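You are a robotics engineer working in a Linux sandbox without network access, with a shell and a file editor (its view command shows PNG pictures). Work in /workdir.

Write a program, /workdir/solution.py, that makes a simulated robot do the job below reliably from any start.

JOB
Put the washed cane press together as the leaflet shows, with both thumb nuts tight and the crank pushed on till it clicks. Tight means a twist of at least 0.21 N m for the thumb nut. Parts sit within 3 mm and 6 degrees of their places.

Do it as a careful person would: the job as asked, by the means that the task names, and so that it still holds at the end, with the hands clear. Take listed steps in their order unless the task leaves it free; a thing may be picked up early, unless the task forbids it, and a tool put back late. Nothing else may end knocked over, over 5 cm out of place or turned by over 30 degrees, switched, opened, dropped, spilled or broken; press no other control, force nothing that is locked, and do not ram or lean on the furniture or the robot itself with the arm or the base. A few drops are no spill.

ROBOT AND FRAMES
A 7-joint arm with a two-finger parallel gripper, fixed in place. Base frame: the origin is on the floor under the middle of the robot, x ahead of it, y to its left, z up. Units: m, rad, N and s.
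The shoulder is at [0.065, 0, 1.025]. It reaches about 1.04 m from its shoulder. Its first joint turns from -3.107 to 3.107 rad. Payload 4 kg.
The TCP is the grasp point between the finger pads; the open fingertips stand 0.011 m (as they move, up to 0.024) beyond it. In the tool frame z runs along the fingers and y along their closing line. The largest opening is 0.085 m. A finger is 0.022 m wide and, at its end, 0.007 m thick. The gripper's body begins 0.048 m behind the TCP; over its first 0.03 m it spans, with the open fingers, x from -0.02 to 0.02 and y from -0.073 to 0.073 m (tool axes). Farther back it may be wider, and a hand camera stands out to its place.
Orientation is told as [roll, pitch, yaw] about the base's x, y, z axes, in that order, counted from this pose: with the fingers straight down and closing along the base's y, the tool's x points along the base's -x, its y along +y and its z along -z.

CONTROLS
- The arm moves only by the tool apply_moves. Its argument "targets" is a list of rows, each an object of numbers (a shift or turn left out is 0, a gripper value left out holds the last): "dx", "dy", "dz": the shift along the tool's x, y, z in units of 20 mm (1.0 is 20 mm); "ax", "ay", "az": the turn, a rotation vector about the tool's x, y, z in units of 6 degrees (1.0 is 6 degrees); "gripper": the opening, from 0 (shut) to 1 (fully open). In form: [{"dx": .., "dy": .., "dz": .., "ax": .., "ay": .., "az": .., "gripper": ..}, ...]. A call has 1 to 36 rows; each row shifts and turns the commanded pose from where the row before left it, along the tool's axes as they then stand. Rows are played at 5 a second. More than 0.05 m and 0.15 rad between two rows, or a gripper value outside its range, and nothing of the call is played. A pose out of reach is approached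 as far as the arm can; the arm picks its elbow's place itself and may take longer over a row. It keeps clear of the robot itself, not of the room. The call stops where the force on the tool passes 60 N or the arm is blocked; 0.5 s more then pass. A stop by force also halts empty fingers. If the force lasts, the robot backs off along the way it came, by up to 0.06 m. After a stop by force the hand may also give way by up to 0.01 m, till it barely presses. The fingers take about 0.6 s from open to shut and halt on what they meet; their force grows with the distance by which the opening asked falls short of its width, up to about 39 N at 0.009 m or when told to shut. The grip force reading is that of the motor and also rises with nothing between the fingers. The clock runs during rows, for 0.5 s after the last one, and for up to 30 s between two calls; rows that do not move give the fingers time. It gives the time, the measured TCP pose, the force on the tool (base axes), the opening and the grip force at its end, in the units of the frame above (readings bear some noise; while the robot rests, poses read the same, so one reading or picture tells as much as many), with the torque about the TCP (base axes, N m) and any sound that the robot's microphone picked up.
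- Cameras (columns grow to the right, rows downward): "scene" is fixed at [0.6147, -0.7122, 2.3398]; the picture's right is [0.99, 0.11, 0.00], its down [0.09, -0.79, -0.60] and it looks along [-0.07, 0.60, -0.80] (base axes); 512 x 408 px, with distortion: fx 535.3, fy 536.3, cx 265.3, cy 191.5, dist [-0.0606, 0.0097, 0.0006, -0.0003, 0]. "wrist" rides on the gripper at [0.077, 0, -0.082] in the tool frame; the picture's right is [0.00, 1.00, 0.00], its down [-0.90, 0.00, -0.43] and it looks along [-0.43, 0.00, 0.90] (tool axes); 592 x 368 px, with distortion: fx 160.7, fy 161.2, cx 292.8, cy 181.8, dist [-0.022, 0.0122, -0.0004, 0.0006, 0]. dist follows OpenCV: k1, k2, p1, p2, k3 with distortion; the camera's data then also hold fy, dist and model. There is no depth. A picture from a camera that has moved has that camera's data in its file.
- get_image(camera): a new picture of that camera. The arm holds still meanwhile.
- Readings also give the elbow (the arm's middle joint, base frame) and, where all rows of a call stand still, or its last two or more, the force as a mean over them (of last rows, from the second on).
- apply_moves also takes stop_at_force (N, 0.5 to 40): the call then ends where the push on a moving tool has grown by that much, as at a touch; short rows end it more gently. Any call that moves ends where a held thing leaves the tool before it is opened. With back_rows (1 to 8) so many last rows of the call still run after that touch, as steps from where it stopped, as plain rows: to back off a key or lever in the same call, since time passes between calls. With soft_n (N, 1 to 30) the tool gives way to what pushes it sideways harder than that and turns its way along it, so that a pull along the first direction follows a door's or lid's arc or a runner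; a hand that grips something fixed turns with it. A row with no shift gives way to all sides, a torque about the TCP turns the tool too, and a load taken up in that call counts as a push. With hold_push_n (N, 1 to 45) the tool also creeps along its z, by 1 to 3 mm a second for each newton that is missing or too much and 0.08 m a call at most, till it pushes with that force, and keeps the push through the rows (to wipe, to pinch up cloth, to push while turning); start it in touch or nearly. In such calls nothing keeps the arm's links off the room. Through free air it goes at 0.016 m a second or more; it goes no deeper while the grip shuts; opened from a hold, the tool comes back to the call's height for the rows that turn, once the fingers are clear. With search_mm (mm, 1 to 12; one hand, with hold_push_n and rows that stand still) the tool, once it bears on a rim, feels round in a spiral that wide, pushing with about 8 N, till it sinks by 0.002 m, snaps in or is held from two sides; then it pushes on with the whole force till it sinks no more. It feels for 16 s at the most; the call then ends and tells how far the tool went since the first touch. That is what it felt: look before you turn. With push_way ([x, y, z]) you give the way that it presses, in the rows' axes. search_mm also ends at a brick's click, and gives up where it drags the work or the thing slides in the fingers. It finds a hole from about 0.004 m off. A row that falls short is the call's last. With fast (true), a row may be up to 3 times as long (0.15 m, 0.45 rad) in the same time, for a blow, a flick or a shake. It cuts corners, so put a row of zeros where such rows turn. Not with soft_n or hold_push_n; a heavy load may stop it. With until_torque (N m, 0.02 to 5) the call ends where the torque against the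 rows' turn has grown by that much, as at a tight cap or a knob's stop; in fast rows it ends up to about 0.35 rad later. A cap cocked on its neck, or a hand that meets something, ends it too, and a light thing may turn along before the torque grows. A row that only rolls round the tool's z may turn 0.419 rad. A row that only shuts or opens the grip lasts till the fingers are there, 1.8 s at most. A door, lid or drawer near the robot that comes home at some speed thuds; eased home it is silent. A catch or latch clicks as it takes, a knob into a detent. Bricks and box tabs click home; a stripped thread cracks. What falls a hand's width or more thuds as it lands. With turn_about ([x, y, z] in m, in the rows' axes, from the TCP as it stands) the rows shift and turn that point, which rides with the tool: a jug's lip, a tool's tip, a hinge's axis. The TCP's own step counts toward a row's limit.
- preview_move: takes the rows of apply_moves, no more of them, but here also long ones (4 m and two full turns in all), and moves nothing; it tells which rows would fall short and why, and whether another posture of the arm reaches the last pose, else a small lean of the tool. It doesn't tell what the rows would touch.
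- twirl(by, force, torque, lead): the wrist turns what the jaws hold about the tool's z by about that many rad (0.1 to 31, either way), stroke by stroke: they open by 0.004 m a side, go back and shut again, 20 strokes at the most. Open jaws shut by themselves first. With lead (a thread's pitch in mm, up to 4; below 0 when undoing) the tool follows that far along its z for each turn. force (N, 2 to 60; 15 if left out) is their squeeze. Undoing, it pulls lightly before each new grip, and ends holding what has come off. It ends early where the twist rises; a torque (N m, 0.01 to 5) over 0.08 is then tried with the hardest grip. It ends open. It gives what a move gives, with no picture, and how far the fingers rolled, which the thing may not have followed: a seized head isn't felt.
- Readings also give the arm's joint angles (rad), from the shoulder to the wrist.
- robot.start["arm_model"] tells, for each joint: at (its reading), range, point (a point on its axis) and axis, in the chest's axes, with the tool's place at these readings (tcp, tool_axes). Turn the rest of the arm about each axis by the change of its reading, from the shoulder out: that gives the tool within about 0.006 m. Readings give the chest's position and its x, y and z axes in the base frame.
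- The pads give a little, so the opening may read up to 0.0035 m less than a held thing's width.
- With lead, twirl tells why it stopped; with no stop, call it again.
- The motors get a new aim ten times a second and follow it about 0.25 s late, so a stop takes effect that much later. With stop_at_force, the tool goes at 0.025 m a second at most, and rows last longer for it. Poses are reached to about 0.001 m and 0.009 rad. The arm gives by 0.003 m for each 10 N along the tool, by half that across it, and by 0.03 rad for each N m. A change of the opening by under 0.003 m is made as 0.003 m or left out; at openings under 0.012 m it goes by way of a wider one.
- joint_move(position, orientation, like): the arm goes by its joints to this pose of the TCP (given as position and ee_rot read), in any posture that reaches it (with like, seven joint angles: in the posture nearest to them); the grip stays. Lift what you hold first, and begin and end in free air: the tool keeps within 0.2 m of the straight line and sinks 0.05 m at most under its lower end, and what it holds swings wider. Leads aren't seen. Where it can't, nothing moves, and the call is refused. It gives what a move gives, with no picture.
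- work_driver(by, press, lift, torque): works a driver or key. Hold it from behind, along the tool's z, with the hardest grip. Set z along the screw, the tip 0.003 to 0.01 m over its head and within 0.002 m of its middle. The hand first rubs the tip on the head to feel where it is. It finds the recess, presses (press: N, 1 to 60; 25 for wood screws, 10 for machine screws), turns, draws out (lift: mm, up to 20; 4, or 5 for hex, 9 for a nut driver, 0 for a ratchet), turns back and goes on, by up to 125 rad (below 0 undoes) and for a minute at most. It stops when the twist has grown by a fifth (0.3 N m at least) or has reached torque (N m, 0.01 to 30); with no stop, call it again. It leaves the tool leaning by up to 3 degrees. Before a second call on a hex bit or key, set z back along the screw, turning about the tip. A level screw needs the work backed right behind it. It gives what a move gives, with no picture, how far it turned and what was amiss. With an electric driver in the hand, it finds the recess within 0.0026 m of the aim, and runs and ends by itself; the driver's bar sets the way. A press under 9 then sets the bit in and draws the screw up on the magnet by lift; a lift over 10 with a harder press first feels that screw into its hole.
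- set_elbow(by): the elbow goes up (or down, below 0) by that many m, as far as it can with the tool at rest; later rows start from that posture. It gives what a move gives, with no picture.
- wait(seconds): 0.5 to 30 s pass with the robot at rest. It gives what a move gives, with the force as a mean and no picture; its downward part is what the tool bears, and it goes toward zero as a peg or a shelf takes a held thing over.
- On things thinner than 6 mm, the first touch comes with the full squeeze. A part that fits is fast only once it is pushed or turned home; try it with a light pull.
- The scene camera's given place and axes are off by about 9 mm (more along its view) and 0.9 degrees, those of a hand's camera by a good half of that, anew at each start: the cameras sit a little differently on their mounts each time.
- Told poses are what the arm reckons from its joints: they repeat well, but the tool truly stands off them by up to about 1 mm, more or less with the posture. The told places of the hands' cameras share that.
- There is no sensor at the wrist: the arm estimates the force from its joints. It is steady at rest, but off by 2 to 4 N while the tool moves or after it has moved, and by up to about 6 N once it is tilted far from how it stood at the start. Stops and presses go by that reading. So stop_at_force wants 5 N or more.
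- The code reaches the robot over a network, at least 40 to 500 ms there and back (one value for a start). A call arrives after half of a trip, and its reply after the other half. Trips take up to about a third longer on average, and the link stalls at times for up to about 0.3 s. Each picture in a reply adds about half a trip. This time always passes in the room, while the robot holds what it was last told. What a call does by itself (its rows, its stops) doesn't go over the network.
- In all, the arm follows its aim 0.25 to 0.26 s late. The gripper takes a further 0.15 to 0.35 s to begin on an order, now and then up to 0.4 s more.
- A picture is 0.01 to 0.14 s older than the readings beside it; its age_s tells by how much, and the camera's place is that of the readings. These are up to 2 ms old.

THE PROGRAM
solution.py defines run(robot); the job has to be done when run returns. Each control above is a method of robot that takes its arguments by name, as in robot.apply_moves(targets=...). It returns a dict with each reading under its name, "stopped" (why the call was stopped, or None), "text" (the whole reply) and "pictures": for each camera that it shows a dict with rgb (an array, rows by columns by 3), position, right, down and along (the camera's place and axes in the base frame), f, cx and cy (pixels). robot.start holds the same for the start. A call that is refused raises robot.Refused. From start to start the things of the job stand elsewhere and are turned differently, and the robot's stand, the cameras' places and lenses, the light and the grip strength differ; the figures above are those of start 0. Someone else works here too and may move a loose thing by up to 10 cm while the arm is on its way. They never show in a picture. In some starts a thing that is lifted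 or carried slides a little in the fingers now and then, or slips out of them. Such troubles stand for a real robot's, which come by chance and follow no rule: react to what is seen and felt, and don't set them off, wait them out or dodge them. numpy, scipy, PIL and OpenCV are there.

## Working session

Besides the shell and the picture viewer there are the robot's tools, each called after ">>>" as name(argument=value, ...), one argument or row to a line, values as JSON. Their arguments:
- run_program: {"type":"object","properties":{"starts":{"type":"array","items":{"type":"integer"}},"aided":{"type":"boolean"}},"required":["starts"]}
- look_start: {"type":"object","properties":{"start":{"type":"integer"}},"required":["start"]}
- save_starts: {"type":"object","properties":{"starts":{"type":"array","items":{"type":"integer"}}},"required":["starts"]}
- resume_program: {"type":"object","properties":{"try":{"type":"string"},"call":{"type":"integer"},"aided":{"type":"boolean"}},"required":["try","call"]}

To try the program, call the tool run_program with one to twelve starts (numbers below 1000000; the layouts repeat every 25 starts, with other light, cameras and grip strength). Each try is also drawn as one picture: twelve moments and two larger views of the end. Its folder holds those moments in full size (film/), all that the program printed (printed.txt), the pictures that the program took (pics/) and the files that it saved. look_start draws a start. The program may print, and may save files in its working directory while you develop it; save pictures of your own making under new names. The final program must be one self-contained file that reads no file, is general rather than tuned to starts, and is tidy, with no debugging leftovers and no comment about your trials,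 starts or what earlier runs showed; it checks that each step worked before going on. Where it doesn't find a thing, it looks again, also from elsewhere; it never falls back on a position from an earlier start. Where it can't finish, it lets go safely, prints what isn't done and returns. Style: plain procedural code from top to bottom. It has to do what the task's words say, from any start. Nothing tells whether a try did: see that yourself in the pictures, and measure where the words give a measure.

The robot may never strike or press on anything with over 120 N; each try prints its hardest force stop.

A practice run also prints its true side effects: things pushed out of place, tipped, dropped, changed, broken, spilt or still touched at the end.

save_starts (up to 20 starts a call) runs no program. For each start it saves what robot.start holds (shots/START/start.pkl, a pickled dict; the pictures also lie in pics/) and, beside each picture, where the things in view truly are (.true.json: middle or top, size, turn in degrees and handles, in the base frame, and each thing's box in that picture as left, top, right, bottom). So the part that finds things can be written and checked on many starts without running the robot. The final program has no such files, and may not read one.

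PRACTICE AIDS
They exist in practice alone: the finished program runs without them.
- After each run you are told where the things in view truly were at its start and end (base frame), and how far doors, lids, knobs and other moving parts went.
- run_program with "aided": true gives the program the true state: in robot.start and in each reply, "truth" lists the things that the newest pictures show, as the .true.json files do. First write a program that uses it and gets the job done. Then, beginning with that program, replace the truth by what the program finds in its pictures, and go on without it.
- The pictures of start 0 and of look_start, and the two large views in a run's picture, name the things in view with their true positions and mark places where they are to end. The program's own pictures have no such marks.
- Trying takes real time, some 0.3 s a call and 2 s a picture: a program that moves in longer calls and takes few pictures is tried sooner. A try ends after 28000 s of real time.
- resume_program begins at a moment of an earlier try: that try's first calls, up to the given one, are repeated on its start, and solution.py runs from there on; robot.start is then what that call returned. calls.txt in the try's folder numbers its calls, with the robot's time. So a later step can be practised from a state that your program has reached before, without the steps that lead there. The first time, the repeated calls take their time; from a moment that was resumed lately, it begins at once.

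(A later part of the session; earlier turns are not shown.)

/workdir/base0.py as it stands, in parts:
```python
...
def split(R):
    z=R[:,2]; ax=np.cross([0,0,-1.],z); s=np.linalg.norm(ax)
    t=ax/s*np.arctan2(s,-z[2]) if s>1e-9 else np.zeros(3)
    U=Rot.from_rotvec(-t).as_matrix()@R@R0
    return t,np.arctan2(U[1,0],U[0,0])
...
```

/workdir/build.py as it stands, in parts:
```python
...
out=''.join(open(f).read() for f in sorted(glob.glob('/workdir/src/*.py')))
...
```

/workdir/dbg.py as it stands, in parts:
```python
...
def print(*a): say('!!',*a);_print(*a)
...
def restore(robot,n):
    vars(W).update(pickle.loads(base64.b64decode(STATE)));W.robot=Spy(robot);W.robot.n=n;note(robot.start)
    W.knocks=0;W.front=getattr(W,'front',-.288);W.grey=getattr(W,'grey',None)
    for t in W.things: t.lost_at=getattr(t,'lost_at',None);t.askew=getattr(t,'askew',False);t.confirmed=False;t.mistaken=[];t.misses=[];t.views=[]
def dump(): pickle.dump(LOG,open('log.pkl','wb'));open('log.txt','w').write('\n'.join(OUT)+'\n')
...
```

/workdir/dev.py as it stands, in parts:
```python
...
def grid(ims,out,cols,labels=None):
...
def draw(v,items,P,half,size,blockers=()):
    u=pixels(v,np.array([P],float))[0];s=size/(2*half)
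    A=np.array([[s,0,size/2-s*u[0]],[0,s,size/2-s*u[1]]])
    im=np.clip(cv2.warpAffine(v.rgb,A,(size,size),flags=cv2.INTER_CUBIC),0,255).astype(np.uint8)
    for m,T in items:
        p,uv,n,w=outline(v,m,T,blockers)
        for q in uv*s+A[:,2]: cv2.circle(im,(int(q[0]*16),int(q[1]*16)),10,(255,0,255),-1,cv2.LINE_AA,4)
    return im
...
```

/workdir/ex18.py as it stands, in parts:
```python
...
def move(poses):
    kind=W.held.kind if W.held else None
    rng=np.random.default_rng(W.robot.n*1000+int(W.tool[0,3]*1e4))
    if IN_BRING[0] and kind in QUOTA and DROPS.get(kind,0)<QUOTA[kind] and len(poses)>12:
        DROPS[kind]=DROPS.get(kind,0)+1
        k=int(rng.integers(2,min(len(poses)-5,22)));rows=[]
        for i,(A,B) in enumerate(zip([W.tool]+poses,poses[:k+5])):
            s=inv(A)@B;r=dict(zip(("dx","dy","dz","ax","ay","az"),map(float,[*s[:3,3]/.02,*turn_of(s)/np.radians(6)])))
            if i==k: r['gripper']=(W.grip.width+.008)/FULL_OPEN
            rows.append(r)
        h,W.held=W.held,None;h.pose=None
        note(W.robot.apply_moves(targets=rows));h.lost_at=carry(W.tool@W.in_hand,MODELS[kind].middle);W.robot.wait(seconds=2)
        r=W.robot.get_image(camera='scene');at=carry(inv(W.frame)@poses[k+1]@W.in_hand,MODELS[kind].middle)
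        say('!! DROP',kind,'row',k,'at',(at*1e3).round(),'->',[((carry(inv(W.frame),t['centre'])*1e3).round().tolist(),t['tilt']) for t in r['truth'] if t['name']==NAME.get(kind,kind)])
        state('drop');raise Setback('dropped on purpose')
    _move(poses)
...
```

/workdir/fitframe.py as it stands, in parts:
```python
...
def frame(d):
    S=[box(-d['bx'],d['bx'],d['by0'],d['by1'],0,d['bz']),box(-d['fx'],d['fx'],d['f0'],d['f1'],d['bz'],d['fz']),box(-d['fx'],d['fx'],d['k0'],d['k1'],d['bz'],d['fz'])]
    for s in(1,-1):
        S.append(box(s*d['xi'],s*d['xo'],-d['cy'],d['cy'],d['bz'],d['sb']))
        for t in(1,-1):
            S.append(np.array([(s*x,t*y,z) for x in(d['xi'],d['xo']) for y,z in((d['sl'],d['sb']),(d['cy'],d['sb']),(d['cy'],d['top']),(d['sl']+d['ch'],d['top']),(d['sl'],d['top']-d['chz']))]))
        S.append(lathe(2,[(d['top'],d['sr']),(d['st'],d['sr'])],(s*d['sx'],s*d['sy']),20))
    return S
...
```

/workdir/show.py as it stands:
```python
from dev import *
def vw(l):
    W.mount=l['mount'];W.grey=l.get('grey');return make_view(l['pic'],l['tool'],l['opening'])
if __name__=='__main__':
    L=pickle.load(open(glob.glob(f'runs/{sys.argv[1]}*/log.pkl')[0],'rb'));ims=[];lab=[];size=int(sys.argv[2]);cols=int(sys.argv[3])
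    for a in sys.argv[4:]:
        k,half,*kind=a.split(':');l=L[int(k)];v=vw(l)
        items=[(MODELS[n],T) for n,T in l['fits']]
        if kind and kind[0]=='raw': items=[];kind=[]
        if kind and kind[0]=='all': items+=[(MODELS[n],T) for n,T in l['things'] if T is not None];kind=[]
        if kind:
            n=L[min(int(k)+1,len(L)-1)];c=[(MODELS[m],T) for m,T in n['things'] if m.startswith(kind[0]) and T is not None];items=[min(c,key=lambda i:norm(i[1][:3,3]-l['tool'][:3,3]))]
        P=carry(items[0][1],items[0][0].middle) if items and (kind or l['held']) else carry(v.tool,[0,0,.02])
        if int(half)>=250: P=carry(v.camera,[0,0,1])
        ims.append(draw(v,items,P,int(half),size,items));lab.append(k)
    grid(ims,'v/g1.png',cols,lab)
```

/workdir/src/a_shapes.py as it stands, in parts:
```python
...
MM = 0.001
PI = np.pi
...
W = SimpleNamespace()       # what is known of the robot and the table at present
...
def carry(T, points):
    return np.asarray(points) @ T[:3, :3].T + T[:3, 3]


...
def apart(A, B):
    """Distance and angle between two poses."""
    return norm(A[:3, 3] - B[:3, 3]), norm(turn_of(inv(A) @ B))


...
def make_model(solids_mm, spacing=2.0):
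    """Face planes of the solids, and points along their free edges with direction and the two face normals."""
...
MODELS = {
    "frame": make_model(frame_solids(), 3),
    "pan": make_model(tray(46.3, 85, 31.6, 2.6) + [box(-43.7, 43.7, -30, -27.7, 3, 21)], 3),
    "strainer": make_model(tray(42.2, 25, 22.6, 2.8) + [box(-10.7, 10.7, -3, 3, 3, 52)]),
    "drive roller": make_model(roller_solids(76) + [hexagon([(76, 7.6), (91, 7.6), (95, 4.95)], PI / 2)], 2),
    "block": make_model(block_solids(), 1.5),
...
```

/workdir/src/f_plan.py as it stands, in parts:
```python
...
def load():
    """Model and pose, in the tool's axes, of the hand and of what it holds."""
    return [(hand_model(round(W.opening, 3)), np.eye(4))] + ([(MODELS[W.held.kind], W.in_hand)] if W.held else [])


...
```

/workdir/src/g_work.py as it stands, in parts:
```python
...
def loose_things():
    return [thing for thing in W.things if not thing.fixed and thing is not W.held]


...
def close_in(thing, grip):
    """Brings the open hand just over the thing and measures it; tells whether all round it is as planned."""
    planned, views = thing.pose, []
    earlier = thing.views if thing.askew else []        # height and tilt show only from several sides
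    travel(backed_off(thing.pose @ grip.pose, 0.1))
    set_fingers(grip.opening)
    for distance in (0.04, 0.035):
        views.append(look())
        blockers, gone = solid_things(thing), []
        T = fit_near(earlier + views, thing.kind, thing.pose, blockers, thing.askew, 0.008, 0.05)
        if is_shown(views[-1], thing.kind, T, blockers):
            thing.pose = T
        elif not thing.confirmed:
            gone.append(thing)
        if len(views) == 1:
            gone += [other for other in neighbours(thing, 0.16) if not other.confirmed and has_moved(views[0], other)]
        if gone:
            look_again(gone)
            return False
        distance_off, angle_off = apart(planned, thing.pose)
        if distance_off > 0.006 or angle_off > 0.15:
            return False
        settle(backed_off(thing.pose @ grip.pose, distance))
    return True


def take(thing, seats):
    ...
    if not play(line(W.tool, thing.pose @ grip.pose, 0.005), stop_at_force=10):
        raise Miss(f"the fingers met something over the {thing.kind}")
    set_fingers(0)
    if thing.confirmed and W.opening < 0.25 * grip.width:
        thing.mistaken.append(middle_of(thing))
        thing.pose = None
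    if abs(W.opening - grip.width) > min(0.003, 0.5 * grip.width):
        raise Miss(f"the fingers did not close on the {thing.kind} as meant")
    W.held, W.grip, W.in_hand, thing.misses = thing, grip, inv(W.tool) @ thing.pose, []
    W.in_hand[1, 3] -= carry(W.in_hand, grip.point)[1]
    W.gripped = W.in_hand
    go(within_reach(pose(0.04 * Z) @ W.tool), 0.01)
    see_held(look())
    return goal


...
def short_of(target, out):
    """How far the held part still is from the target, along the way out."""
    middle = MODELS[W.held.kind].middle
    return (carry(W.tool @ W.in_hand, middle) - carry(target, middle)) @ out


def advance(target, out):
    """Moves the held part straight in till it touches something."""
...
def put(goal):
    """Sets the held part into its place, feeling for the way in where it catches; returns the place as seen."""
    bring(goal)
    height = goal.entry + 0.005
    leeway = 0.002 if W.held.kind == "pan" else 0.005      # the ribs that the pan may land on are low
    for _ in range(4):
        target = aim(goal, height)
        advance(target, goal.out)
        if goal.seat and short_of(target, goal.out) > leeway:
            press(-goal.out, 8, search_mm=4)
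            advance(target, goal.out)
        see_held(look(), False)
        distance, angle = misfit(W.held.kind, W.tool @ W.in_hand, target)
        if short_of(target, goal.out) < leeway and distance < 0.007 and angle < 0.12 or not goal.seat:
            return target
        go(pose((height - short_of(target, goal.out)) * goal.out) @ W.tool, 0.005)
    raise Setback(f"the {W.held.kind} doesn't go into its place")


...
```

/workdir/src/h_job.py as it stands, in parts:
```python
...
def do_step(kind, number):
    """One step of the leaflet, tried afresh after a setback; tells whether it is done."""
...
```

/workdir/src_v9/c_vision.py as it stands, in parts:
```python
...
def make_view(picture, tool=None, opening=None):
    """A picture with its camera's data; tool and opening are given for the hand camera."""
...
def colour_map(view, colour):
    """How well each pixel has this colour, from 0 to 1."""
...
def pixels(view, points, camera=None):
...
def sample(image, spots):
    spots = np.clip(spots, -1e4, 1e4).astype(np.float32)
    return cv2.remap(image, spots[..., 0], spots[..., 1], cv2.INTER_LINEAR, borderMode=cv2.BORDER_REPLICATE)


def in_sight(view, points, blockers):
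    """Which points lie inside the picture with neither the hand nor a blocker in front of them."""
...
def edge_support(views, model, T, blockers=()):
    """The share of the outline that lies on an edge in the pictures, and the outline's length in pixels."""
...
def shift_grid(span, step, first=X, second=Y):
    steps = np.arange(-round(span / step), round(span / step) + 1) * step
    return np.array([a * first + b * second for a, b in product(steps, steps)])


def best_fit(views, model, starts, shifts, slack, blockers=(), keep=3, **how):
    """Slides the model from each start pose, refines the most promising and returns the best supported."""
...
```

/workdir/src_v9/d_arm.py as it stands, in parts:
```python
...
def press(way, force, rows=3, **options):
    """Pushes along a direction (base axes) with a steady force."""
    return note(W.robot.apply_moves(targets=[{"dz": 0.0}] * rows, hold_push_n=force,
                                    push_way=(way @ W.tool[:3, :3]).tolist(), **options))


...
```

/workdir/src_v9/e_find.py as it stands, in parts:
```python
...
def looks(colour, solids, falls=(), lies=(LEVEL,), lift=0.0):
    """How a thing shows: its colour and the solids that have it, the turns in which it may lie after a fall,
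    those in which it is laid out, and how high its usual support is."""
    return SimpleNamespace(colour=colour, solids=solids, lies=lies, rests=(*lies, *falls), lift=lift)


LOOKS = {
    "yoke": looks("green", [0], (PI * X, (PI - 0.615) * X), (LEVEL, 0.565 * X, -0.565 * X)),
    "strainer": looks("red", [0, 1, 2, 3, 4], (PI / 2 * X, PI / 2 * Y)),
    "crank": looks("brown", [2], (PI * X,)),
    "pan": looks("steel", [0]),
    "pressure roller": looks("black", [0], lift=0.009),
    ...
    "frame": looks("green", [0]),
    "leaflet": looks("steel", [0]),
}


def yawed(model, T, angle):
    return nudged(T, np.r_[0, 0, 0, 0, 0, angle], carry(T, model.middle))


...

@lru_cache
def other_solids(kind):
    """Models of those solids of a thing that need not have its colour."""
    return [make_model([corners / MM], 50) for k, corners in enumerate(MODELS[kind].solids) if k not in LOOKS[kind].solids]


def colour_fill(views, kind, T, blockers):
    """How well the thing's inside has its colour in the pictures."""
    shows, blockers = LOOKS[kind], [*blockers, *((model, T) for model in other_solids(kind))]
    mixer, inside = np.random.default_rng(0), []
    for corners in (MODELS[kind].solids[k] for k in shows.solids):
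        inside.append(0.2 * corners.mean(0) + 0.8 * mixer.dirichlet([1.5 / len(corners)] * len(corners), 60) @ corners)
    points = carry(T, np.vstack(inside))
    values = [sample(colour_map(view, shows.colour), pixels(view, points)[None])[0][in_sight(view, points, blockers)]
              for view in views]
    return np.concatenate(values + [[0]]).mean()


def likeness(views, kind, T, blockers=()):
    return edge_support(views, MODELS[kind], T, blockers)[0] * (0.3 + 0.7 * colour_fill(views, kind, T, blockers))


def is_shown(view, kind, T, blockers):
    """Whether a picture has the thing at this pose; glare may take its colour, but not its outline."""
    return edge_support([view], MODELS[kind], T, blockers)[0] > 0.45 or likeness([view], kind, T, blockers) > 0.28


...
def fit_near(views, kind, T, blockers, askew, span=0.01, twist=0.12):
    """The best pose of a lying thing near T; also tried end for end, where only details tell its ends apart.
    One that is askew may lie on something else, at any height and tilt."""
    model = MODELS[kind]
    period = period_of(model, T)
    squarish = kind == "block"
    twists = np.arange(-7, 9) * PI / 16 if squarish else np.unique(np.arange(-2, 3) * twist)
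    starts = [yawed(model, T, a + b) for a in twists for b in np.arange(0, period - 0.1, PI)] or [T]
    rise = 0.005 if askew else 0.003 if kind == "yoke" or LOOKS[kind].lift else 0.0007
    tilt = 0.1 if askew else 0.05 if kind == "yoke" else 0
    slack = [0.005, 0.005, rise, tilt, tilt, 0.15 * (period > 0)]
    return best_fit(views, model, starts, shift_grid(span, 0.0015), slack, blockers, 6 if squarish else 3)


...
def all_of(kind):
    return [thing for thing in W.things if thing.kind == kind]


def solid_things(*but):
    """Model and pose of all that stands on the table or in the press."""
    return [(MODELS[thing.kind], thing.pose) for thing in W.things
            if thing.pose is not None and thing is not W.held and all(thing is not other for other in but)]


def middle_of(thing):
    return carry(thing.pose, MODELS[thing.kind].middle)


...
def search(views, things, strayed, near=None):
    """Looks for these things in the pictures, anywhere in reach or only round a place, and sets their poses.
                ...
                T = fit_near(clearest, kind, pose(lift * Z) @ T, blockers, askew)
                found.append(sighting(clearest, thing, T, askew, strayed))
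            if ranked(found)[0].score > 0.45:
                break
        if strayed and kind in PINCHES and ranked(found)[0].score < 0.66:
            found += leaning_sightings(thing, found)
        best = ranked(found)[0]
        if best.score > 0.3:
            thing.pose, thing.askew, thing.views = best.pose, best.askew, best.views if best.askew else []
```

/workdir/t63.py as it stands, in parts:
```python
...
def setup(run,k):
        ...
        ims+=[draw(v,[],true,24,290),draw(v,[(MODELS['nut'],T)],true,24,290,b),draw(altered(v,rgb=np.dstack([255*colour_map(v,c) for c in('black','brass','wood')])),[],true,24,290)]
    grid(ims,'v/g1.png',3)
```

```bash
cd /workdir && sed -n '/^== nut 559/,$p' runs/050_start204/log.txt | cut -c1-190 | sed -n '1,12p;125,175p'; cat > t81.py <<'E'
from t63 import *
V=setup('050_start204',105)
nut=[t for t in all_of('nut') if not t.fixed][0];P=middle_of(nut);m=MODELS['nut']
ims=[]
for k in (105,106,110,111,112,177):
    V=setup('050_start204',k);nut=[t for t in all_of('nut') if not t.fixed][0]
    v=V(k)[0];b=solid_things(nut)
    T=fit_near([v],'nut',nut.pose,b,False,.008,.05)
    print(k,apart(T,nut.pose),edge_support([v],m,T,b),colour_fill([v],'nut',T,b),is_shown(v,'nut',T,b))
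    ims+=[draw(v,[],P,30,300),draw(v,[(m,nut.pose)],P,30,300,b)]
grid(ims,'v/g1.png',4)
E
python t81.py
```

```text
== nut 559 t 1277.6
  plan nut ([0.0, 0.0, 11.0], 'w 32/46', [1.0, 0.0, 0.0], 'lean 6/6', False, '[-291.5, -100.3, 15.6][69.3, -69.2, -69.3]')
  close_in[105..105] False -
  plan nut ([0.0, 0.0, 11.0], 'w 32/46', [1.0, 0.0, 0.0], 'lean 30/60', True, '[-55.0, -28.0, 213.0][0.0, 0.0, 60.0]')
  close_in[106..106] False -
  plan nut ([0.0, 0.0, 11.0], 'w 32/46', [1.0, 0.0, 0.0], 'lean 6/6', False, '[-291.5, -100.3, 15.6][69.3, -69.2, -69.3]')
  close_in[107..107] False -
  plan nut ([0.0, 0.0, 11.0], 'w 32/46', [1.0, 0.0, 0.0], 'lean 30/60', True, '[-55.0, -28.0, 213.0][0.0, 0.0, 60.0]')
  close_in[108..108] False -
  plan nut ([0.0, 0.0, 11.0], 'w 32/46', [1.0, 0.0, 0.0], 'lean 6/6', False, '[-291.5, -100.3, 15.6][69.3, -69.2, -69.3]')
  close_in[109..109] False -
!! Setback: the nut isn't seen clearly
  #998 apply_moves {'stop_at_force': 6} stopped in row 9: the force on the tool changed by as much as was aske [-0.9, 1.0, 0.3] {}
  held[182] #1000 0.71 moved [-0.1, 0.0, -0.0] [0.0, 0.1, 0.0] open 29.5 -
  put [-0.3, 0.1, 0.2][0.0, 0.2, -0.3]
  plan nut ([0.0, 0.0, 11.0], 'w 32/46', [1.0, 0.0, 0.0], 'lean 42/48', True, '[-55.0, -28.0, 213.0][0.0, 0.0, 120.0]')
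  close_in[183..184] True -
  held[185] #1019 0.79 moved [0.1, 0.1, 0.2] [0.0, -0.1, 0.0] open 29.5 -
  bring #1019..1021 12.8s off 2.1 mm 0.5 deg dq 1.24
  held[186] #1023 0.64 moved [-0.2, -0.1, 0.1] [0.0, 0.3, -0.0] open 29.5 -
  held[187] #1028 0.61 moved [-0.0, 0.1, 0.0] [-0.0, -0.0, -0.0] open 29.5 -
  #1033 apply_moves {'stop_at_force': 6} stopped in row 10: the force on the tool changed by as much as was ask [1.2, -0.7, 0.1] {}
  held[188] #1035 0.54 moved [0.2, -0.0, -0.1] [0.0, 0.0, 0.0] open 29.5 -
  put [-0.1, -0.1, 0.1][0.5, -0.1, 0.4]
  #1045 twirl {'by': 3.0, 'force': 15, 'torque': 0.32, 'lead': 1.25}  [-0.3, 0.7, 0.8] {'fingers rolled': 3.002, 'strokes': 2}
  #1048 twirl {'by': 3.0, 'force': 15, 'torque': 0.32, 'lead': 1.25}  [0.0, -0.1, -1.7] {'fingers rolled': 3.002, 'strokes': 2}
  #1051 twirl {'by': 3.0, 'force': 15, 'torque': 0.32, 'lead': 1.25}  [-0.6, 0.8, -2.1] {'fingers rolled': 3.002, 'strokes': 2}
  #1054 twirl {'by': 3.0, 'force': 15, 'torque': 0.32, 'lead': 1.25}  [-1.4, 2.0, -0.5] {'fingers rolled': 3.002, 'strokes': 2}
  #1057 twirl {'by': 3.0, 'force': 15, 'torque': 0.32, 'lead': 1.25}  [1.6, 1.1, -0.8] {'fingers rolled': 3.002, 'strokes': 2}
  #1060 twirl {'by': 3.0, 'force': 15, 'torque': 0.32, 'lead': 1.25}  [1.1, 2.3, -0.3] {'fingers rolled': 3.002, 'strokes': 2}
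  #1063 twirl {'by': 3.0, 'force': 15, 'torque': 0.32, 'lead': 1.25}  [1.1, 0.2, -1.0] {'fingers rolled': 3.002, 'strokes': 2}
  #1066 twirl {'by': 3.0, 'force': 15, 'torque': 0.32, 'lead': 1.25}  [0.8, 0.6, -3.3] {'fingers rolled': 3.002, 'strokes': 2}
  #1069 twirl {'by': 3.0, 'force': 15, 'torque': 0.32, 'lead': 1.25}  [-1.9, -0.1, 0.0] {'fingers rolled': 3.002, 'strokes': 2}
  #1072 twirl {'by': 3.0, 'force': 15, 'torque': 0.32, 'lead': 1.25}  [-1.3, 1.0, -0.7] {'fingers rolled': 3.002, 'strokes': 2}
  #1075 twirl {'by': 3.0, 'force': 15, 'torque': 0.32, 'lead': 1.25}  [-0.7, -1.6, -0.6] {'fingers rolled': 3.002, 'strokes': 2}
  #1078 twirl {'by': 3.0, 'force': 15, 'torque': 0.32, 'lead': 1.25}  [-0.3, 0.6, -1.1] {'fingers rolled': 3.002, 'strokes': 2}
  #1081 twirl {'by': 3.0, 'force': 15, 'torque': 0.32, 'lead': 1.25} the twist at the wrist rose to the torque asked for [0.9, 2.4, -0.4] {'fingers rolled': 1.606, 'strokes': 3}
  seated[189] True 0.63 [-0.2, -0.4, 0.1][-0.0, 0.0, 0.0] -
== crank 1085 t 2603.3
  shaft roll 22.4
  plan crank ([5.0, 0.0, 0.0], 'w 26/40', [0.0, 1.0, 0.0], 'lean 18/28', True, '[76.5, 0.0, 115.0][22.4, 0.0, 0.0]')
  close_in[192..193] True -
  held[194] #1113 0.54 moved [-0.0, 0.2, -0.5] [0.1, 0.3, 0.2] open 26.0 -
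  bring #1113..1114 4.8s off 1.0 mm 0.2 deg dq 0.22
  held[195] #1116 0.56 moved [-0.0, 0.1, 0.0] [-0.0, 0.1, 0.0] open 26.0 -
  frame[195] [-1.7, -0.5, 0.3][-0.0, 0.0, -0.0]
  held[196] #1120 0.54 moved [0.0, -0.0, -0.0] [-0.0, 0.0, -0.0] open 26.0 -
  #1124 apply_moves {'hold_push_n': 8, 'search_mm': 4} stopped in row 3: it sank and bears again, or is held from two sides;  [-1.5, -1.8, -4.4] {'the tool went since the first touch': [-0.0
  #1125 apply_moves {'hold_push_n': 1}  [-0.5, 0.7, -4.4] {}
  crank[197] -0.6 mm 5.1 deg -
  crank[198] -0.3 mm -1.0 deg -
!! The press is put together.
== end 1142 t 2691.6
105 (np.float64(0.02384056821129884), np.float64(3.126707705747292)) (np.float64(0.7921775576377104), np.float64(133.89142213863386)) 0.5968148074390596 True
106 (np.float64(0.023478179193669076), np.float64(3.133504300580438)) (np.float64(0.8009772039170611), np.float64(173.10053677407015)) 0.5144788587073746 True
110 (np.float64(0.023349329425750825), np.float64(3.0834212801356244)) (np.float64(0.7227952727846596), np.float64(76.86528187524348)) 0.542352233170955 True
111 (np.float64(0.0007790375926212111), np.float64(0.03979117904258802)) (np.float64(0.7972192103767527), np.float64(73.06818869451237)) 0.4951073869801404 True
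112 (np.float64(0.0236899580451628), np.float64(3.120329855470061)) (np.float64(0.7953568154144678), np.float64(76.88585548541204)) 0.40132425950806855 True
177 (np.float64(0.0008038046387169574), np.float64(0.024484635099692037)) (np.float64(0.8022950180135476), np.float64(131.4537860163743)) 0.6324103968416123 True
```

View /workdir/v/g1.png

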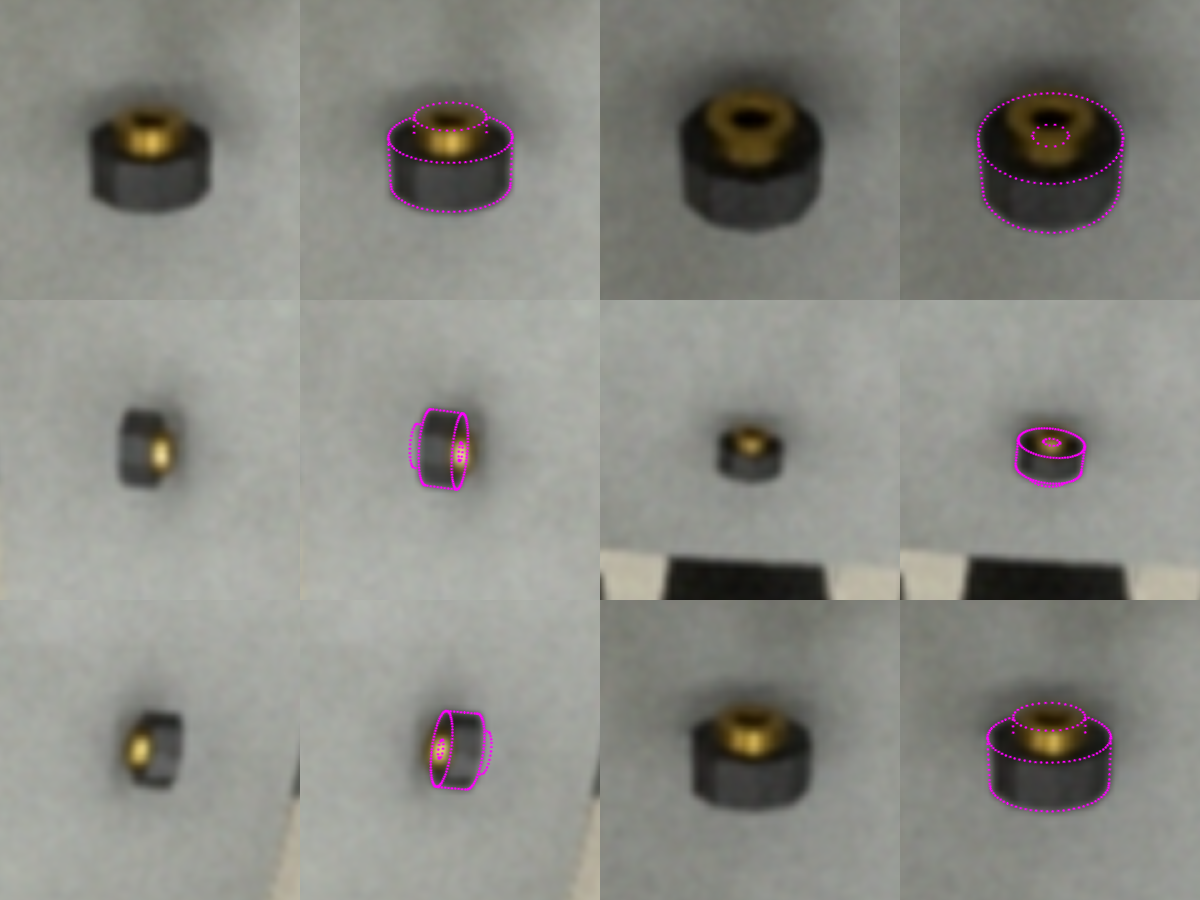

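```bash
cd /workdir && cat > t82.py <<'E'
from t63 import *
m=MODELS['nut']
V=setup('050_start204',105);nut=[t for t in all_of('nut') if not t.fixed][0];good=nut.pose;b=solid_things(nut)
bad=yawed(m,good,PI)
def brass(views,T):
    mixer=np.random.default_rng(0);c=m.solids[1];pts=carry(T,.2*c.mean(0)+.8*mixer.dirichlet([1.5/len(c)]*len(c),60)@c)
    body=make_model([m.solids[0]/MM],50)
    v=np.concatenate([sample(colour_map(x,'brass'),pixels(x,pts)[None])[0][in_sight(x,pts,[(body,T)])] for x in views]+[[0]]);return round(v.mean(),2),len(v)
for ks in ((105,),(106,),(110,),(111,),(112,),(110,111,112),(110,111,112,113),(110,111,112,113,114),(105,106),(177,),(178,),(179,)):
    vs=V(*ks);out=[]
    for T in(good,bad):
        T=best_fit(vs,m,[yawed(m,T,a) for a in(-.1,0,.1)],shift_grid(.008,.0015),[.005,.005,.0007,0,0,.15],b)
        s,n=edge_support(vs,m,T,b);out.append('sup %.2f n %3d net %3d fill %.2f like %.2f brass %s'%(s,n,n*(s-.4),colour_fill(vs,'nut',T,b),likeness(vs,'nut',T,b),brass(vs,T)[0]))
    print(ks,*out,sep=' | ')
E
python t82.py; python show.py 050_start204 330 3 68:60:raw 69:60:raw 70:60:raw 71:250:raw 72:250:raw 73:250:raw
```

```text
(105,) | sup 0.77 n 131 net  48 fill 0.62 like 0.57 brass 0.89 | sup 0.79 n 133 net  52 fill 0.60 like 0.57 brass 0.0
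(106,) | sup 0.80 n 173 net  69 fill 0.51 like 0.53 brass 0.85 | sup 0.78 n 150 net  56 fill 0.41 like 0.46 brass 0.0
(110,) | sup 0.74 n  76 net  25 fill 0.53 like 0.49 brass 0.27 | sup 0.66 n  80 net  20 fill 0.56 like 0.45 brass 0.0
(111,) | sup 0.73 n  72 net  24 fill 0.56 like 0.51 brass 0.72 | sup 0.80 n  73 net  28 fill 0.50 like 0.52 brass 0.0
(112,) | sup 0.79 n  76 net  30 fill 0.39 like 0.45 brass 0.46 | sup 0.70 n  81 net  24 fill 0.37 like 0.39 brass 0.0
(110, 111, 112) | sup 0.75 n 225 net  78 fill 0.50 like 0.49 brass 0.5 | sup 0.71 n 235 net  72 fill 0.47 like 0.45 brass 0.0
(110, 111, 112, 113) | sup 0.75 n 357 net 124 fill 0.54 like 0.51 brass 0.62 | sup 0.73 n 369 net 122 fill 0.52 like 0.49 brass 0.0
(110, 111, 112, 113, 114) | sup 0.78 n 530 net 200 fill 0.55 like 0.53 brass 0.68 | sup 0.75 n 519 net 180 fill 0.51 like 0.49 brass 0.0
(105, 106) | sup 0.79 n 304 net 118 fill 0.58 like 0.55 brass 0.87 | sup 0.78 n 284 net 108 fill 0.51 like 0.51 brass 0.0
(177,) | sup 0.81 n 131 net  53 fill 0.63 like 0.60 brass 0.92 | sup 0.75 n 133 net  46 fill 0.61 like 0.54 brass 0.0
(178,) | sup 0.85 n 189 net  86 fill 0.53 like 0.57 brass 0.88 | sup 0.80 n 168 net  66 fill 0.48 like 0.51 brass 0.0
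(179,) | sup 0.14 n 186 net -48 fill 0.00 like 0.04 brass 0.0 | sup 0.17 n 163 net -37 fill 0.00 like 0.05 brass 0.0
```

```bash
cd /workdir && python - <<'E'
p='src/e_find.py';s=open(p).read()
a=s.index('@lru_cache\ndef other_solids');b=s.index('def is_shown')
s=s[:a]+'''@lru_cache
def insides(kind, solids):
    """Points inside these solids of a thing, and models of its other solids."""
    mixer, points, others = np.random.default_rng(0), [], []
    for k, corners in enumerate(MODELS[kind].solids):
        if k in solids:
            points.append(0.2 * corners.mean(0) + 0.8 * mixer.dirichlet([1.5 / len(corners)] * len(corners), 60) @ corners)
        else:
            others.append(make_model([corners / MM], 50))
    return np.vstack(points), others


def colour_fill(views, kind, T, blockers, shows):
    """How well some solids of a thing have their colour in the pictures."""
    points, others = insides(kind, tuple(shows.solids))
    points, blockers = carry(T, points), [*blockers, *((model, T) for model in others)]
    values = [sample(colour_map(view, shows.colour), pixels(view, points)[None])[0][in_sight(view, points, blockers)]
              for view in views]
    return np.concatenate(values + [[0]]).mean()


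def likeness(views, kind, T, blockers):
    return edge_support(views, MODELS[kind], T, blockers)[0] * (0.3 + 0.7 * colour_fill(views, kind, T, blockers, LOOKS[kind]))


'''+s[b:]
s=s.replace('''    starts = [yawed(model, T, a + b) for a in twists for b in np.arange(0, period - 0.1, PI)] or [T]
''','')
s=s.replace('''    twists = np.arange(-7, 9) * PI / 16 if squarish else np.unique(np.arange(-2, 3) * twist)
''','''    twists = np.arange(-7, 9) * PI / 16 if squarish else np.unique(np.arange(-2, 3) * twist * (period > 0))
''')
s=s.replace('''    return best_fit(views, model, starts, shift_grid(span, 0.0015), slack, blockers, 6 if squarish else 3)
''','''    fits = [best_fit(views, model, [yawed(model, T, end + a) for a in twists], shift_grid(span, 0.0015), slack, blockers,
                     6 if squarish else 2) for end in ((0, PI) if period > PI else (0,))]
    return max(fits, key=lambda T: edge_support(views, model, T, blockers)[0]
               + (0.3 * colour_fill(views, kind, T, blockers, NUT_BOSS) if kind == "nut" else 0))
''')
s=s.replace('''    "leaflet": looks("steel", [0]),
}
''','''    "leaflet": looks("steel", [0]),
}
NUT_BOSS = looks("brass", [1])
''')
s=s.replace("best.views if best.askew else []","best.views if strayed else []")
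open(p,'w').write(s)
p='src/g_work.py';s=open(p).read()
s=s.replace('''    earlier = thing.views if thing.askew else []        # height and tilt show only from several sides
''','')
s=s.replace("T = fit_near(earlier + views, thing.kind,","T = fit_near(thing.views + views, thing.kind,")
s=s.replace('''        if distance_off > 0.006 or angle_off > 0.15:
            return False
''','''        if distance_off > 0.006 or angle_off > 0.15:
            thing.views = thing.views + views
            return False
''')
s=s.replace('''    """Brings the open hand just over the thing and measures it; tells whether all round it is as planned."""
    planned, views''','''    """Brings the open hand just over the thing and measures it; tells whether all round it is as planned.
    Earlier pictures of the thing as it lies count too, since height, tilt and ends show best from several sides."""
    planned, views''')
s=s.replace("    W.held, W.grip, W.in_hand, thing.misses = thing, grip, inv(W.tool) @ thing.pose, []\n","    W.held, W.grip, W.in_hand, thing.misses, thing.views = thing, grip, inv(W.tool) @ thing.pose, [], []\n")
open(p,'w').write(s)
E
python build.py && python t45.py; sed -i 's/colour_fill(\[v\],.nut.,T,b)/0/' t81.py; python t81.py; ls t*.py | tr '\n' ' ' >/dev/null; grep -l "search(" t*.py | tr '\n' ' '
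```

```text
unused globals ['run']
attrs never read []
long lines [(727, 127)]
1855 lines
105 (np.float64(0.0005573227900117969), np.float64(0.00493631430953114)) (np.float64(0.7699011479765192), np.float64(131.3677796749327)) 0 True
106 (np.float64(0.023478179193669076), np.float64(3.133504300580438)) (np.float64(0.8009772039170611), np.float64(173.10053677407015)) 0 True
110 (np.float64(0.023325303775526572), np.float64(3.085789199185926)) (np.float64(0.7391527862790598), np.float64(75.99644779832397)) 0 True
111 (np.float64(0.023481200943293465), np.float64(3.1008662245639966)) (np.float64(0.7271403551288327), np.float64(71.738069236097)) 0 True
112 (np.float64(0.0236899580451628), np.float64(3.120329855470061)) (np.float64(0.7953568154144678), np.float64(76.88585548541204)) 0 True
177 (np.float64(0.0009331937939524777), np.float64(0.034689208872802274)) (np.float64(0.8027623876366394), np.float64(131.4415070876822)) 0 True
t16.py t30.py t34.py t38.py t39.py t48.py t49.py t53.py t58.py t59.py t69.py t70.py t75.py 
```

```bash
cd /workdir && python - <<'E'
p='src/e_find.py';s=open(p).read()
s=s.replace('''    return edge_support(views, MODELS[kind], T, blockers)[0] * (0.3 + 0.7 * colour_fill(views, kind, T, blockers, LOOKS[kind]))
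''','''    fill = colour_fill(views, kind, T, blockers, LOOKS[kind])
    return edge_support(views, MODELS[kind], T, blockers)[0] * (0.3 + 0.7 * fill)
''')
open(p,'w').write(s)
E
python build.py && python t45.py; cat > t83.py <<'E'
"""regression of the first search against the logged one"""
from t63 import *
import re
from multiprocessing import Pool
def one(run):
    txt=open(f'runs/{run}/log.txt').read();ks=eval(re.search(r'search (\[.*?\]) False',txt)[1])
    L=pickle.load(open(f'runs/{run}/log.pkl','rb'))
    f=sorted(glob.glob(f'runs/{run}/state_*.pkl'),key=lambda f:int(f.split('_')[-1][:-4]))[0]
    vars(W).update(pickle.load(open(f,'rb')));W.held=None
    old=[(t.kind,t.pose) for t in W.things];views=[make_view(L[j]['pic'],L[j]['tool'],L[j]['opening']) for j in ks]
    t0=time.time();search(views,loose_things(),False);out=[]
    for t,(k,T) in zip(W.things,old):
        if (T is None)!=(t.pose is None): out.append((k,'none',T is None));continue
        if T is None: continue
        m=MODELS[k].middle;d=norm(carry(T,m)-carry(t.pose,m));a=apart(T,t.pose)[1]
        if d>.001 or (a>.03 and k!='nut'): out.append((k,round(d*1e3,1),round(np.degrees(a))))
    return run,round(time.time()-t0),out
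if __name__=='__main__':
    runs=[r.split('/')[1] for a in sys.argv[1:] for r in sorted(glob.glob(f'runs/{a}*/log.pkl'))]
    for r in Pool(2).imap(one,runs): print(*r,flush=True)
E
OMP_NUM_THREADS=1 OPENBLAS_NUM_THREADS=1 timeout 560 python t83.py 050 048 044
```

```text
unused globals ['run']
attrs never read []
long lines []
1856 lines
050_start194 28 []
050_start204 28 []
050_start205 22 []
050_start206 30 []
050_start207 36 []
050_start208 27 []
048_start186 29 []
048_start189 33 []
048_start191 24 [('cradle', 'none', False)]
048_start192 27 []
048_start193 30 []
048_start194 27 []
048_start195 27 []
048_start196 27 []
044_start178 23 []
044_start179 28 []
044_start180 28 []
044_start181 42 []
044_start182 28 []
044_start183 28 []
044_start184 25 []
044_start185 21 [('cradle', 'none', False)]
```

```bash
cd /workdir && for s in 194 205 206 207 208; do python rep.py 050_start$s | grep -v "^  bring" | cut -c1-170; done
```

```text
## 050_start194
== pan 34 t 82.7
== strainer 71 t 175.1
== yoke 247 t 413.8
== nut 283 t 465.2
== crank 445 t 1014.2
  plan crank ([7.0, 0.0, 0.0], 'w 26/40', [0.0, 1.0, 0.0], 'lean 0/0', False, '[368.4, -205.3, 13.1][-0.0, -0.0, 105.0]')
  #478 apply_moves {} stopped in row 1: the held thing left the tool; the commanded pose is  [2.1, -0.2, 0.2] {}
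!! Setback: the crank left the fingers
  found at [([323.0, -159.0, 13.0], 0)]
  search [82 83 84] True [crank 0.73]
  crank[90] -0.1 mm 5.6 deg -
  crank[91] 0.1 mm -0.7 deg -
!! The press is put together.
== end 542 t 1193.8
## 050_start205
== pan 33 t 87.8
== block 139 t 296.2
  held[37] #173 0.36 moved [-0.0, 0.1, -0.2] [-0.0, -0.1, 0.0] open 22.8 -
== yoke 250 t 465.8
== crank 456 t 1101.8
  crank[81] -0.0 mm -5.1 deg -
  crank[82] -0.4 mm 0.2 deg -
!! The press is put together.
== end 510 t 1191.7
## 050_start206
== pan 34 t 80.2
== block 145 t 267.1
== nut 289 t 462.7
== crank 453 t 1010.7
  crank[81] -0.1 mm 4.5 deg -
  crank[82] -0.0 mm 4.1 deg -
  crank[83] 0.1 mm -2.8 deg -
  crank[84] 0.3 mm 1.4 deg -
!! The press is put together.
== end 530 t 1122.6
## 050_start207
  search [1 2 3 4 5 6 7 8 9 10] False [yoke 0.58 strain 0.52 crank 0.58 pan 0.46 pressu 0.49 drive  0.39 block 0.49 block 0.49 nut 0.54 nut 0.56 cradle 0.62 yoke r 0.64]
== pan 33 t 85.0
  found at [([-175.0, -77.0, 16.0], 0)]
  search [13 14 15] True [pan 0.46]
  close_in[11..15] False -
== block 172 t 351.1
== block 209 t 405.3
  #229 apply_moves {} stopped in row 3: the held thing left the tool; the commanded pose is  [0.0, -0.8, -0.4] {}
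!! lost at [ 188. -139.   83.]
!! Setback: the block left the fingers
  found at [([189.0, -186.0, 18.0], 0)]
  search [47 48 49] True [block 0.34]
== pressure roller 281 t 543.0
  held[62] #314 0.33 moved [0.1, -0.0, -0.3] [-0.0, -0.0, -0.1] open 47.5 -
  seated[63] True 0.37 [-0.0, -0.4, -0.2][0.0, 0.2, -0.2] -
== nut 436 t 927.7
  held[83] #469 0.35 moved [0.0, 0.1, 0.1] [-0.0, 0.1, 0.0] open 30.8 -
== crank 521 t 1211.6
  crank[92] -1.3 mm 4.0 deg -
  crank[93] -1.4 mm 3.4 deg -
  crank[94] -0.9 mm -2.8 deg -
  crank[95] -1.0 mm 1.0 deg -
!! The press is put together.
== end 602 t 1338.3
## 050_start208
== pan 33 t 87.1
== strainer 74 t 191.6
== yoke 252 t 479.7
== crank 454 t 1132.3
  crank[81] -0.7 mm 4.2 deg -
  crank[82] -0.5 mm 3.9 deg -
  crank[83] -0.7 mm -2.5 deg -
!! The press is put together.
== end 524 t 1251.4
```

```bash
cd /workdir && grep "^==" runs/050_start204/log.txt runs/050_start194/log.txt | grep block; cat build.py; cat > ex19.py <<'E'
def run(robot):
    try:
        restore(robot,0)
        b=[t for t in all_of('block') if not t.fixed][0]
        far=W.frame[1,3]<0
        b.pose=None;b.lost_at=np.array([.581,.125,.755] if far else [.63,.174,.751])
        if not far: all_of('pressure roller')[0].pose=None
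        print(do_step('block',1))
    finally: dump()
E
```

```text
runs/050_start204/log.txt:== block 140 t 278.6
runs/050_start204/log.txt:== block 177 t 338.6
runs/050_start194/log.txt:== block 140 t 270.6
runs/050_start194/log.txt:== block 174 t 319.5
import sys,glob,base64
# build.py [extra files]: solution.py = src/*.py + extras (a .pkl is embedded as STATE)
out=''.join(open(f).read() for f in sorted(glob.glob('/workdir/src/*.py')))
for f in sys.argv[1:]: out+='\n\n'+('STATE=%r'%base64.b64encode(open(f,'rb').read()) if f.endswith('.pkl') else open(f).read())
open('/workdir/solution.py','w').write(out)
```

```bash
cd /workdir && python build.py runs/050_start204/state_177.pkl dbg.py ex19.py
```

```text
(no output)
```

>>> resume_program(
  try="049_start204",
  call=418,
)

```text
start 204: the program ran to its end; ended at 1254 s after 142 calls; force stops 0; side effects: none; picture: runs/051_start204/film.png
truly, at the start (base frame, m): juice pan middle [0.37, 0.22, 0.756], turned -15.0 degrees; pulp strainer middle [0.579, -0.002, 0.766], turned -83.0 degrees; drive roller middle [0.555, -0.368, 0.773], turned 27.0 degrees; bearing block middle [0.682, -0.134, 0.758], turned 146.0 degrees; bearing block middle [0.417, -0.005, 0.758], turned 165.0 degrees; pressure roller middle [0.643, -0.404, 0.773], turned -22.0 degrees; top yoke middle [0.393, -0.115, 0.767], turned 11.0 degrees; thumb nut middle [0.506, 0.254, 0.749], turned -86.0 degrees; thumb nut middle [0.371, 0.073, 0.749], turned 61.0 degrees; press crank middle [0.355, -0.552, 0.753], turned -6.0 degrees
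truly, at the end (base frame, m): juice pan middle [0.52, -0.201, 0.768], turned -90.0 degrees; pulp strainer middle [0.465, -0.203, 0.782], turned -90.0 degrees; drive roller middle [0.55, -0.214, 0.855], turned 180.0 degrees; bearing block middle [0.55, -0.256, 0.881], turned -90.0 degrees; bearing block middle [0.55, -0.145, 0.881], turned -90.0 degrees; pressure roller middle [0.643, -0.404, 0.773], turned 148.0 degrees; top yoke middle [0.393, -0.115, 0.767], turned 11.0 degrees; thumb nut middle [0.506, 0.254, 0.749], turned -86.0 degrees; thumb nut middle [0.371, 0.073, 0.749], turned 61.0 degrees; press crank middle [0.355, -0.552, 0.753], turned -6.0 degrees; roller cradle middle [0.602, -0.38, 0.749], turned -120.0 degrees; yoke rest middle [0.553, 0.172, 0.752], turned -73.0 degrees; leaflet middle [0.845, -0.384, 0.873], turned -90.0 degrees
True
```

```bash
cd /workdir && python build.py runs/050_start194/state_174.pkl dbg.py ex19.py
```

```text
(no output)
```

>>> resume_program(
  try="049_start194",
  call=304,
)

```text
start 194: the program ran to its end; ended at 885 s after 117 calls; force stops 0; side effects: none; picture: runs/052_start194/film.png
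truly, at the start (base frame, m): juice pan middle [0.37, 0.344, 0.756], turned 161.0 degrees; pulp strainer middle [0.547, 0.495, 0.766], turned 80.0 degrees; drive roller middle [0.705, 0.114, 0.773], turned 138.0 degrees; bearing block middle [0.559, 0.08, 0.758], turned -96.0 degrees; bearing block middle [0.451, 0.093, 0.758], turned 51.0 degrees; pressure roller middle [0.707, 0.209, 0.773], turned 89.0 degrees; top yoke middle [0.369, 0.692, 0.767], turned 106.0 degrees; thumb nut middle [0.266, 0.414, 0.749], turned -70.0 degrees; thumb nut middle [0.134, 0.461, 0.749], turned 106.0 degrees; press crank middle [0.752, -0.097, 0.753], turned 67.0 degrees
truly, at the end (base frame, m): juice pan middle [0.544, 0.262, 0.768], turned -45.0 degrees; pulp strainer middle [0.504, 0.222, 0.782], turned -45.0 degrees; drive roller middle [0.576, 0.273, 0.855], turned -135.0 degrees; bearing block middle [0.526, 0.322, 0.881], turned -45.0 degrees; bearing block middle [0.605, 0.244, 0.881], turned 135.0 degrees; pressure roller middle [0.631, -0.017, 0.764], turned -90.0 degrees; top yoke middle [0.369, 0.692, 0.767], turned 106.0 degrees; thumb nut middle [0.266, 0.414, 0.749], turned -70.0 degrees; thumb nut middle [0.134, 0.461, 0.749], turned 106.0 degrees; press crank middle [0.752, -0.097, 0.753], turned 67.0 degrees; roller cradle middle [0.698, 0.162, 0.749], turned -10.0 degrees; yoke rest middle [0.329, 0.534, 0.752], turned -45.0 degrees; leaflet middle [0.934, 0.344, 0.873], turned -45.0 degrees
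True
```

```bash
cd /workdir && for d in runs/051* runs/052*; do echo $d; cut -c1-170 $d/log.txt | grep -v "^  held"; done
```

```text
runs/051_start204
== block 0 t 988.6
  found at [([-324.0, 33.0, 17.0], 87)]
  search [0, 1, 2] True [('block*', 0.64)]
  plan block ([3.0, 1.0, 27.0], 'w 32/40', [0.0, -1.0, 0.3], 'lean 16/12', False, '[-230.0, 35.7, 11.5][46.7, 81.0, -46.7]')
  moved[3] yoke rest -
  found at [([-373.0, 3.0, 12.0], 0)]
  search [4, 5, 6] True [('yoke r*', 0.74)]
  close_in[3..6] False -
  plan block ([3.0, 0.0, 10.0], 'w 28/36', [0.0, 1.0, 0.0], 'lean 6/12', False, '[-250.0, 15.7, 11.5][46.7, 81.0, -46.7]')
  close_in[7..8] True -
  bring #54..55 4.5s off 0.9 mm 0.3 deg dq 0.53
  #63 apply_moves {'stop_at_force': 6} stopped in row 7: the force on the tool changed by as much as was aske [-0.3, 1.8, 2.1] {}
  put [-1.6, 0.1, -0.4][0.1, 0.0, -0.0]
  plan block ([0.0, 0.0, 18.0], 'w 28/42', [0.0, 1.0, 0.0], 'lean 48/42', False, '[-240.7, -0.3, 0.1][0.0, 0.0, 0.0]')
  close_in[13..14] True -
  bring #86..89 12.1s off 0.8 mm 0.2 deg dq 0.01
  #99 apply_moves {'stop_at_force': 6} stopped in row 10: the force on the tool changed by as much as was ask [0.6, 1.8, 0.9] {}
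  put [-0.2, -0.4, 0.3][-0.1, -0.1, 0.1]
  plan block ([0.0, 0.0, 27.0], 'w 23/37', [1.0, 0.0, 0.0], 'lean 6/6', True, '[-55.0, 0.0, 123.0][-0.0, 0.0, 0.0]')
  close_in[19..20] True -
  bring #122..123 5.1s off 0.8 mm 0.1 deg dq 0.04
  #136 apply_moves {'stop_at_force': 6} stopped in row 11: the force on the tool changed by as much as was ask [-1.5, 0.2, 1.4] {}
  put [0.2, -0.0, -0.8][-0.1, 0.0, 0.0]
  seated[25] True 0.71 [0.3, 0.1, 0.1][-0.0, 0.1, 0.0] -
!! True
runs/052_start194
== block 0 t 675.8
  found at [([123.0, -32.0, 11.0], 90)]
  search [0, 1, 2] True [('block', 0.64)]
  plan block ([3.0, 0.0, 18.0], 'w 40/48', [0.0, 0.7, 0.7], 'lean 24/24', False, '[188.0, -155.6, 11.4][100.9, 41.8, -100.8]')
  close_in[3..4] True -
  bring #26..27 2.7s off 1.6 mm 0.2 deg dq 0.02
  #39 apply_moves {'stop_at_force': 6} stopped in row 9: the force on the tool changed by as much as was aske [-0.4, -1.2, 1.7] {}
  put [-0.0, -0.2, 0.0][0.3, -0.2, -0.0]
  plan block ([0.0, 0.0, 18.0], 'w 28/42', [0.0, 1.0, 0.0], 'lean 48/42', False, '[174.9, -168.7, 0.0][-0.0, -0.0, 135.0]')
  close_in[9..10] True -
!! refused joint_move it found no way there; nothing moved [-0.05 -0.02 -0.22  2.04 -2.63 -0.33  2.5 ] [-0.35  0.59  0.    1.13 -0.69  1.69 -1.21]
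  bring #61..65 14.8s off 1.5 mm 0.2 deg dq 2.24
  #76 apply_moves {'stop_at_force': 6} stopped in row 5: the force on the tool changed by as much as was aske [1.6, 0.0, 0.9] {}
  put [-0.5, 0.4, 5.0][-0.1, 1.0, -0.2]
  plan block ([0.0, 0.0, 27.0], 'w 23/37', [1.0, 0.0, 0.0], 'lean 6/6', True, '[-55.0, 0.0, 123.0][-0.0, -0.0, 180.0]')
  close_in[15..16] True -
  bring #97..98 7.4s off 1.2 mm 0.2 deg dq 0.13
  #110 apply_moves {'stop_at_force': 6} stopped in row 12: the force on the tool changed by as much as was ask [2.4, 0.7, 1.3] {}
  put [-0.0, 0.0, -0.3][-0.1, 0.0, -0.2]
  seated[21] True 0.75 [-0.1, 0.0, 0.0][0.0, 0.0, -0.0] -
!! True
```

```bash
cd /workdir && python - <<'E'
p='src/g_work.py';s=open(p).read()
s=s.replace('''    leeway = 0.002 if W.held.kind == "pan" else 0.005      # the ribs that the pan may land on are low
''','''    leeway = 0.005 if goal.seat and W.held.kind != "pan" else 0.002      # the ribs that the pan may land on are low
''')
s=s.replace('''        if goal.seat and short_of(target, goal.out) > leeway:
            press(-goal.out, 8, search_mm=4)
            advance(target, goal.out)
''','''        if short_of(target, goal.out) > leeway:
            if goal.seat:
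                press(-goal.out, 8, search_mm=4)
            advance(target, goal.out)
''')
open(p,'w').write(s)
E
python build.py && python t45.py; grep -h -B3 -A3 "left the fingers" runs/04[0-48]*/log.txt runs/050*/log.txt | grep -E "lost at|left the fingers|found at|left the tool" | cut -c1-110 | sed 's/apply_moves {} stopped in//; s/the held thing left the tool; the commanded pose is//' | head -120
```

```text
unused globals ['run']
attrs never read []
long lines []
1857 lines
  #48  row 5:   [0.4, -0.3, -1.6] 
!! Setback: the pan left the fingers
  #535  row 8:   [3.8, -0.1, 0.5] 
!! Setback: the crank left the fingers
  #407 joint_move {}  now the measured o [1.4, -1.5, -1.2] 
!! Setback: the nut left the fingers
  #112  row 8:   [0.1, -0.7, 0.0] 
!! Setback: the strainer left the fingers
  #47  row 5:   [0.9, -2.3, -1.6] 
!! Setback: the pan left the fingers
  #310  row 4:   [-0.5, -1.1, -2.1
!! Setback: the yoke left the fingers
  #172 joint_move {}  now the measured o [0.8, -0.4, -0.6] 
!! Setback: the block left the fingers
  #91  row 7:   [-0.9, 0.5, -0.7] 
!! Setback: the strainer left the fingers
  #210  row 12:  [0.9, 0.8, -0.4] 
!! lost at [-188.   -1.   83.]
!! Setback: the block left the fingers
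  found at [([-319.0, 79.0, 14.0], 90)]
  #477  row 9:   [-0.8, -0.3, -0.5
!! lost at [-264.    1.   74.]
!! Setback: the nut left the fingers
  found at [None]
  found at [None]
!! lost at [ -1. -86.  87.]
!! Setback: the strainer left the fingers
!! Setback: the strainer left the fingers
  #282  row 34:  [0.8, 0.0, 1.9] {
!! lost at [-190.    0.   93.]
!! Setback: the yoke left the fingers
  found at [([-195.0, 16.0, 25.0], 29)]
  #528  row 5:   [0.0, 0.7, 0.3] {
!! Setback: the crank left the fingers
  found at [([362.0, -77.0, 13.0], 0)]
  #478  row 1:   [2.1, -0.2, 0.2] 
!! Setback: the crank left the fingers
  found at [([323.0, -159.0, 13.0], 0)]
  #332  row 26:  [0.6, 0.6, -0.1] 
!! lost at [-77.  12. 262.]
!! Setback: the nut left the fingers
  found at [([9.0, 47.0, 39.0], 85)]
  #460  row 6:   [-1.2, 2.7, -1.1]
!! lost at [-231.  -91.   75.]
!! Setback: the nut left the fingers
  found at [([-253.0, -129.0, 9.0], 0)]
  #229  row 3:   [0.0, -0.8, -0.4]
!! lost at [ 188. -139.   83.]
!! Setback: the block left the fingers
  found at [([189.0, -186.0, 18.0], 0)]
```

```bash
cd /workdir && sed -i "s/^QUOTA=.*/QUOTA={'pan':1,'strainer':1,'block':2,'yoke':1,'nut':2,'crank':1,'drive roller':1,'pressure roller':1}/; s/min(len(poses)-5,22)/min(len(poses)-5,16)/" ex18.py && python build.py dbg.py ex18.py
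```

```text
(no output)
```

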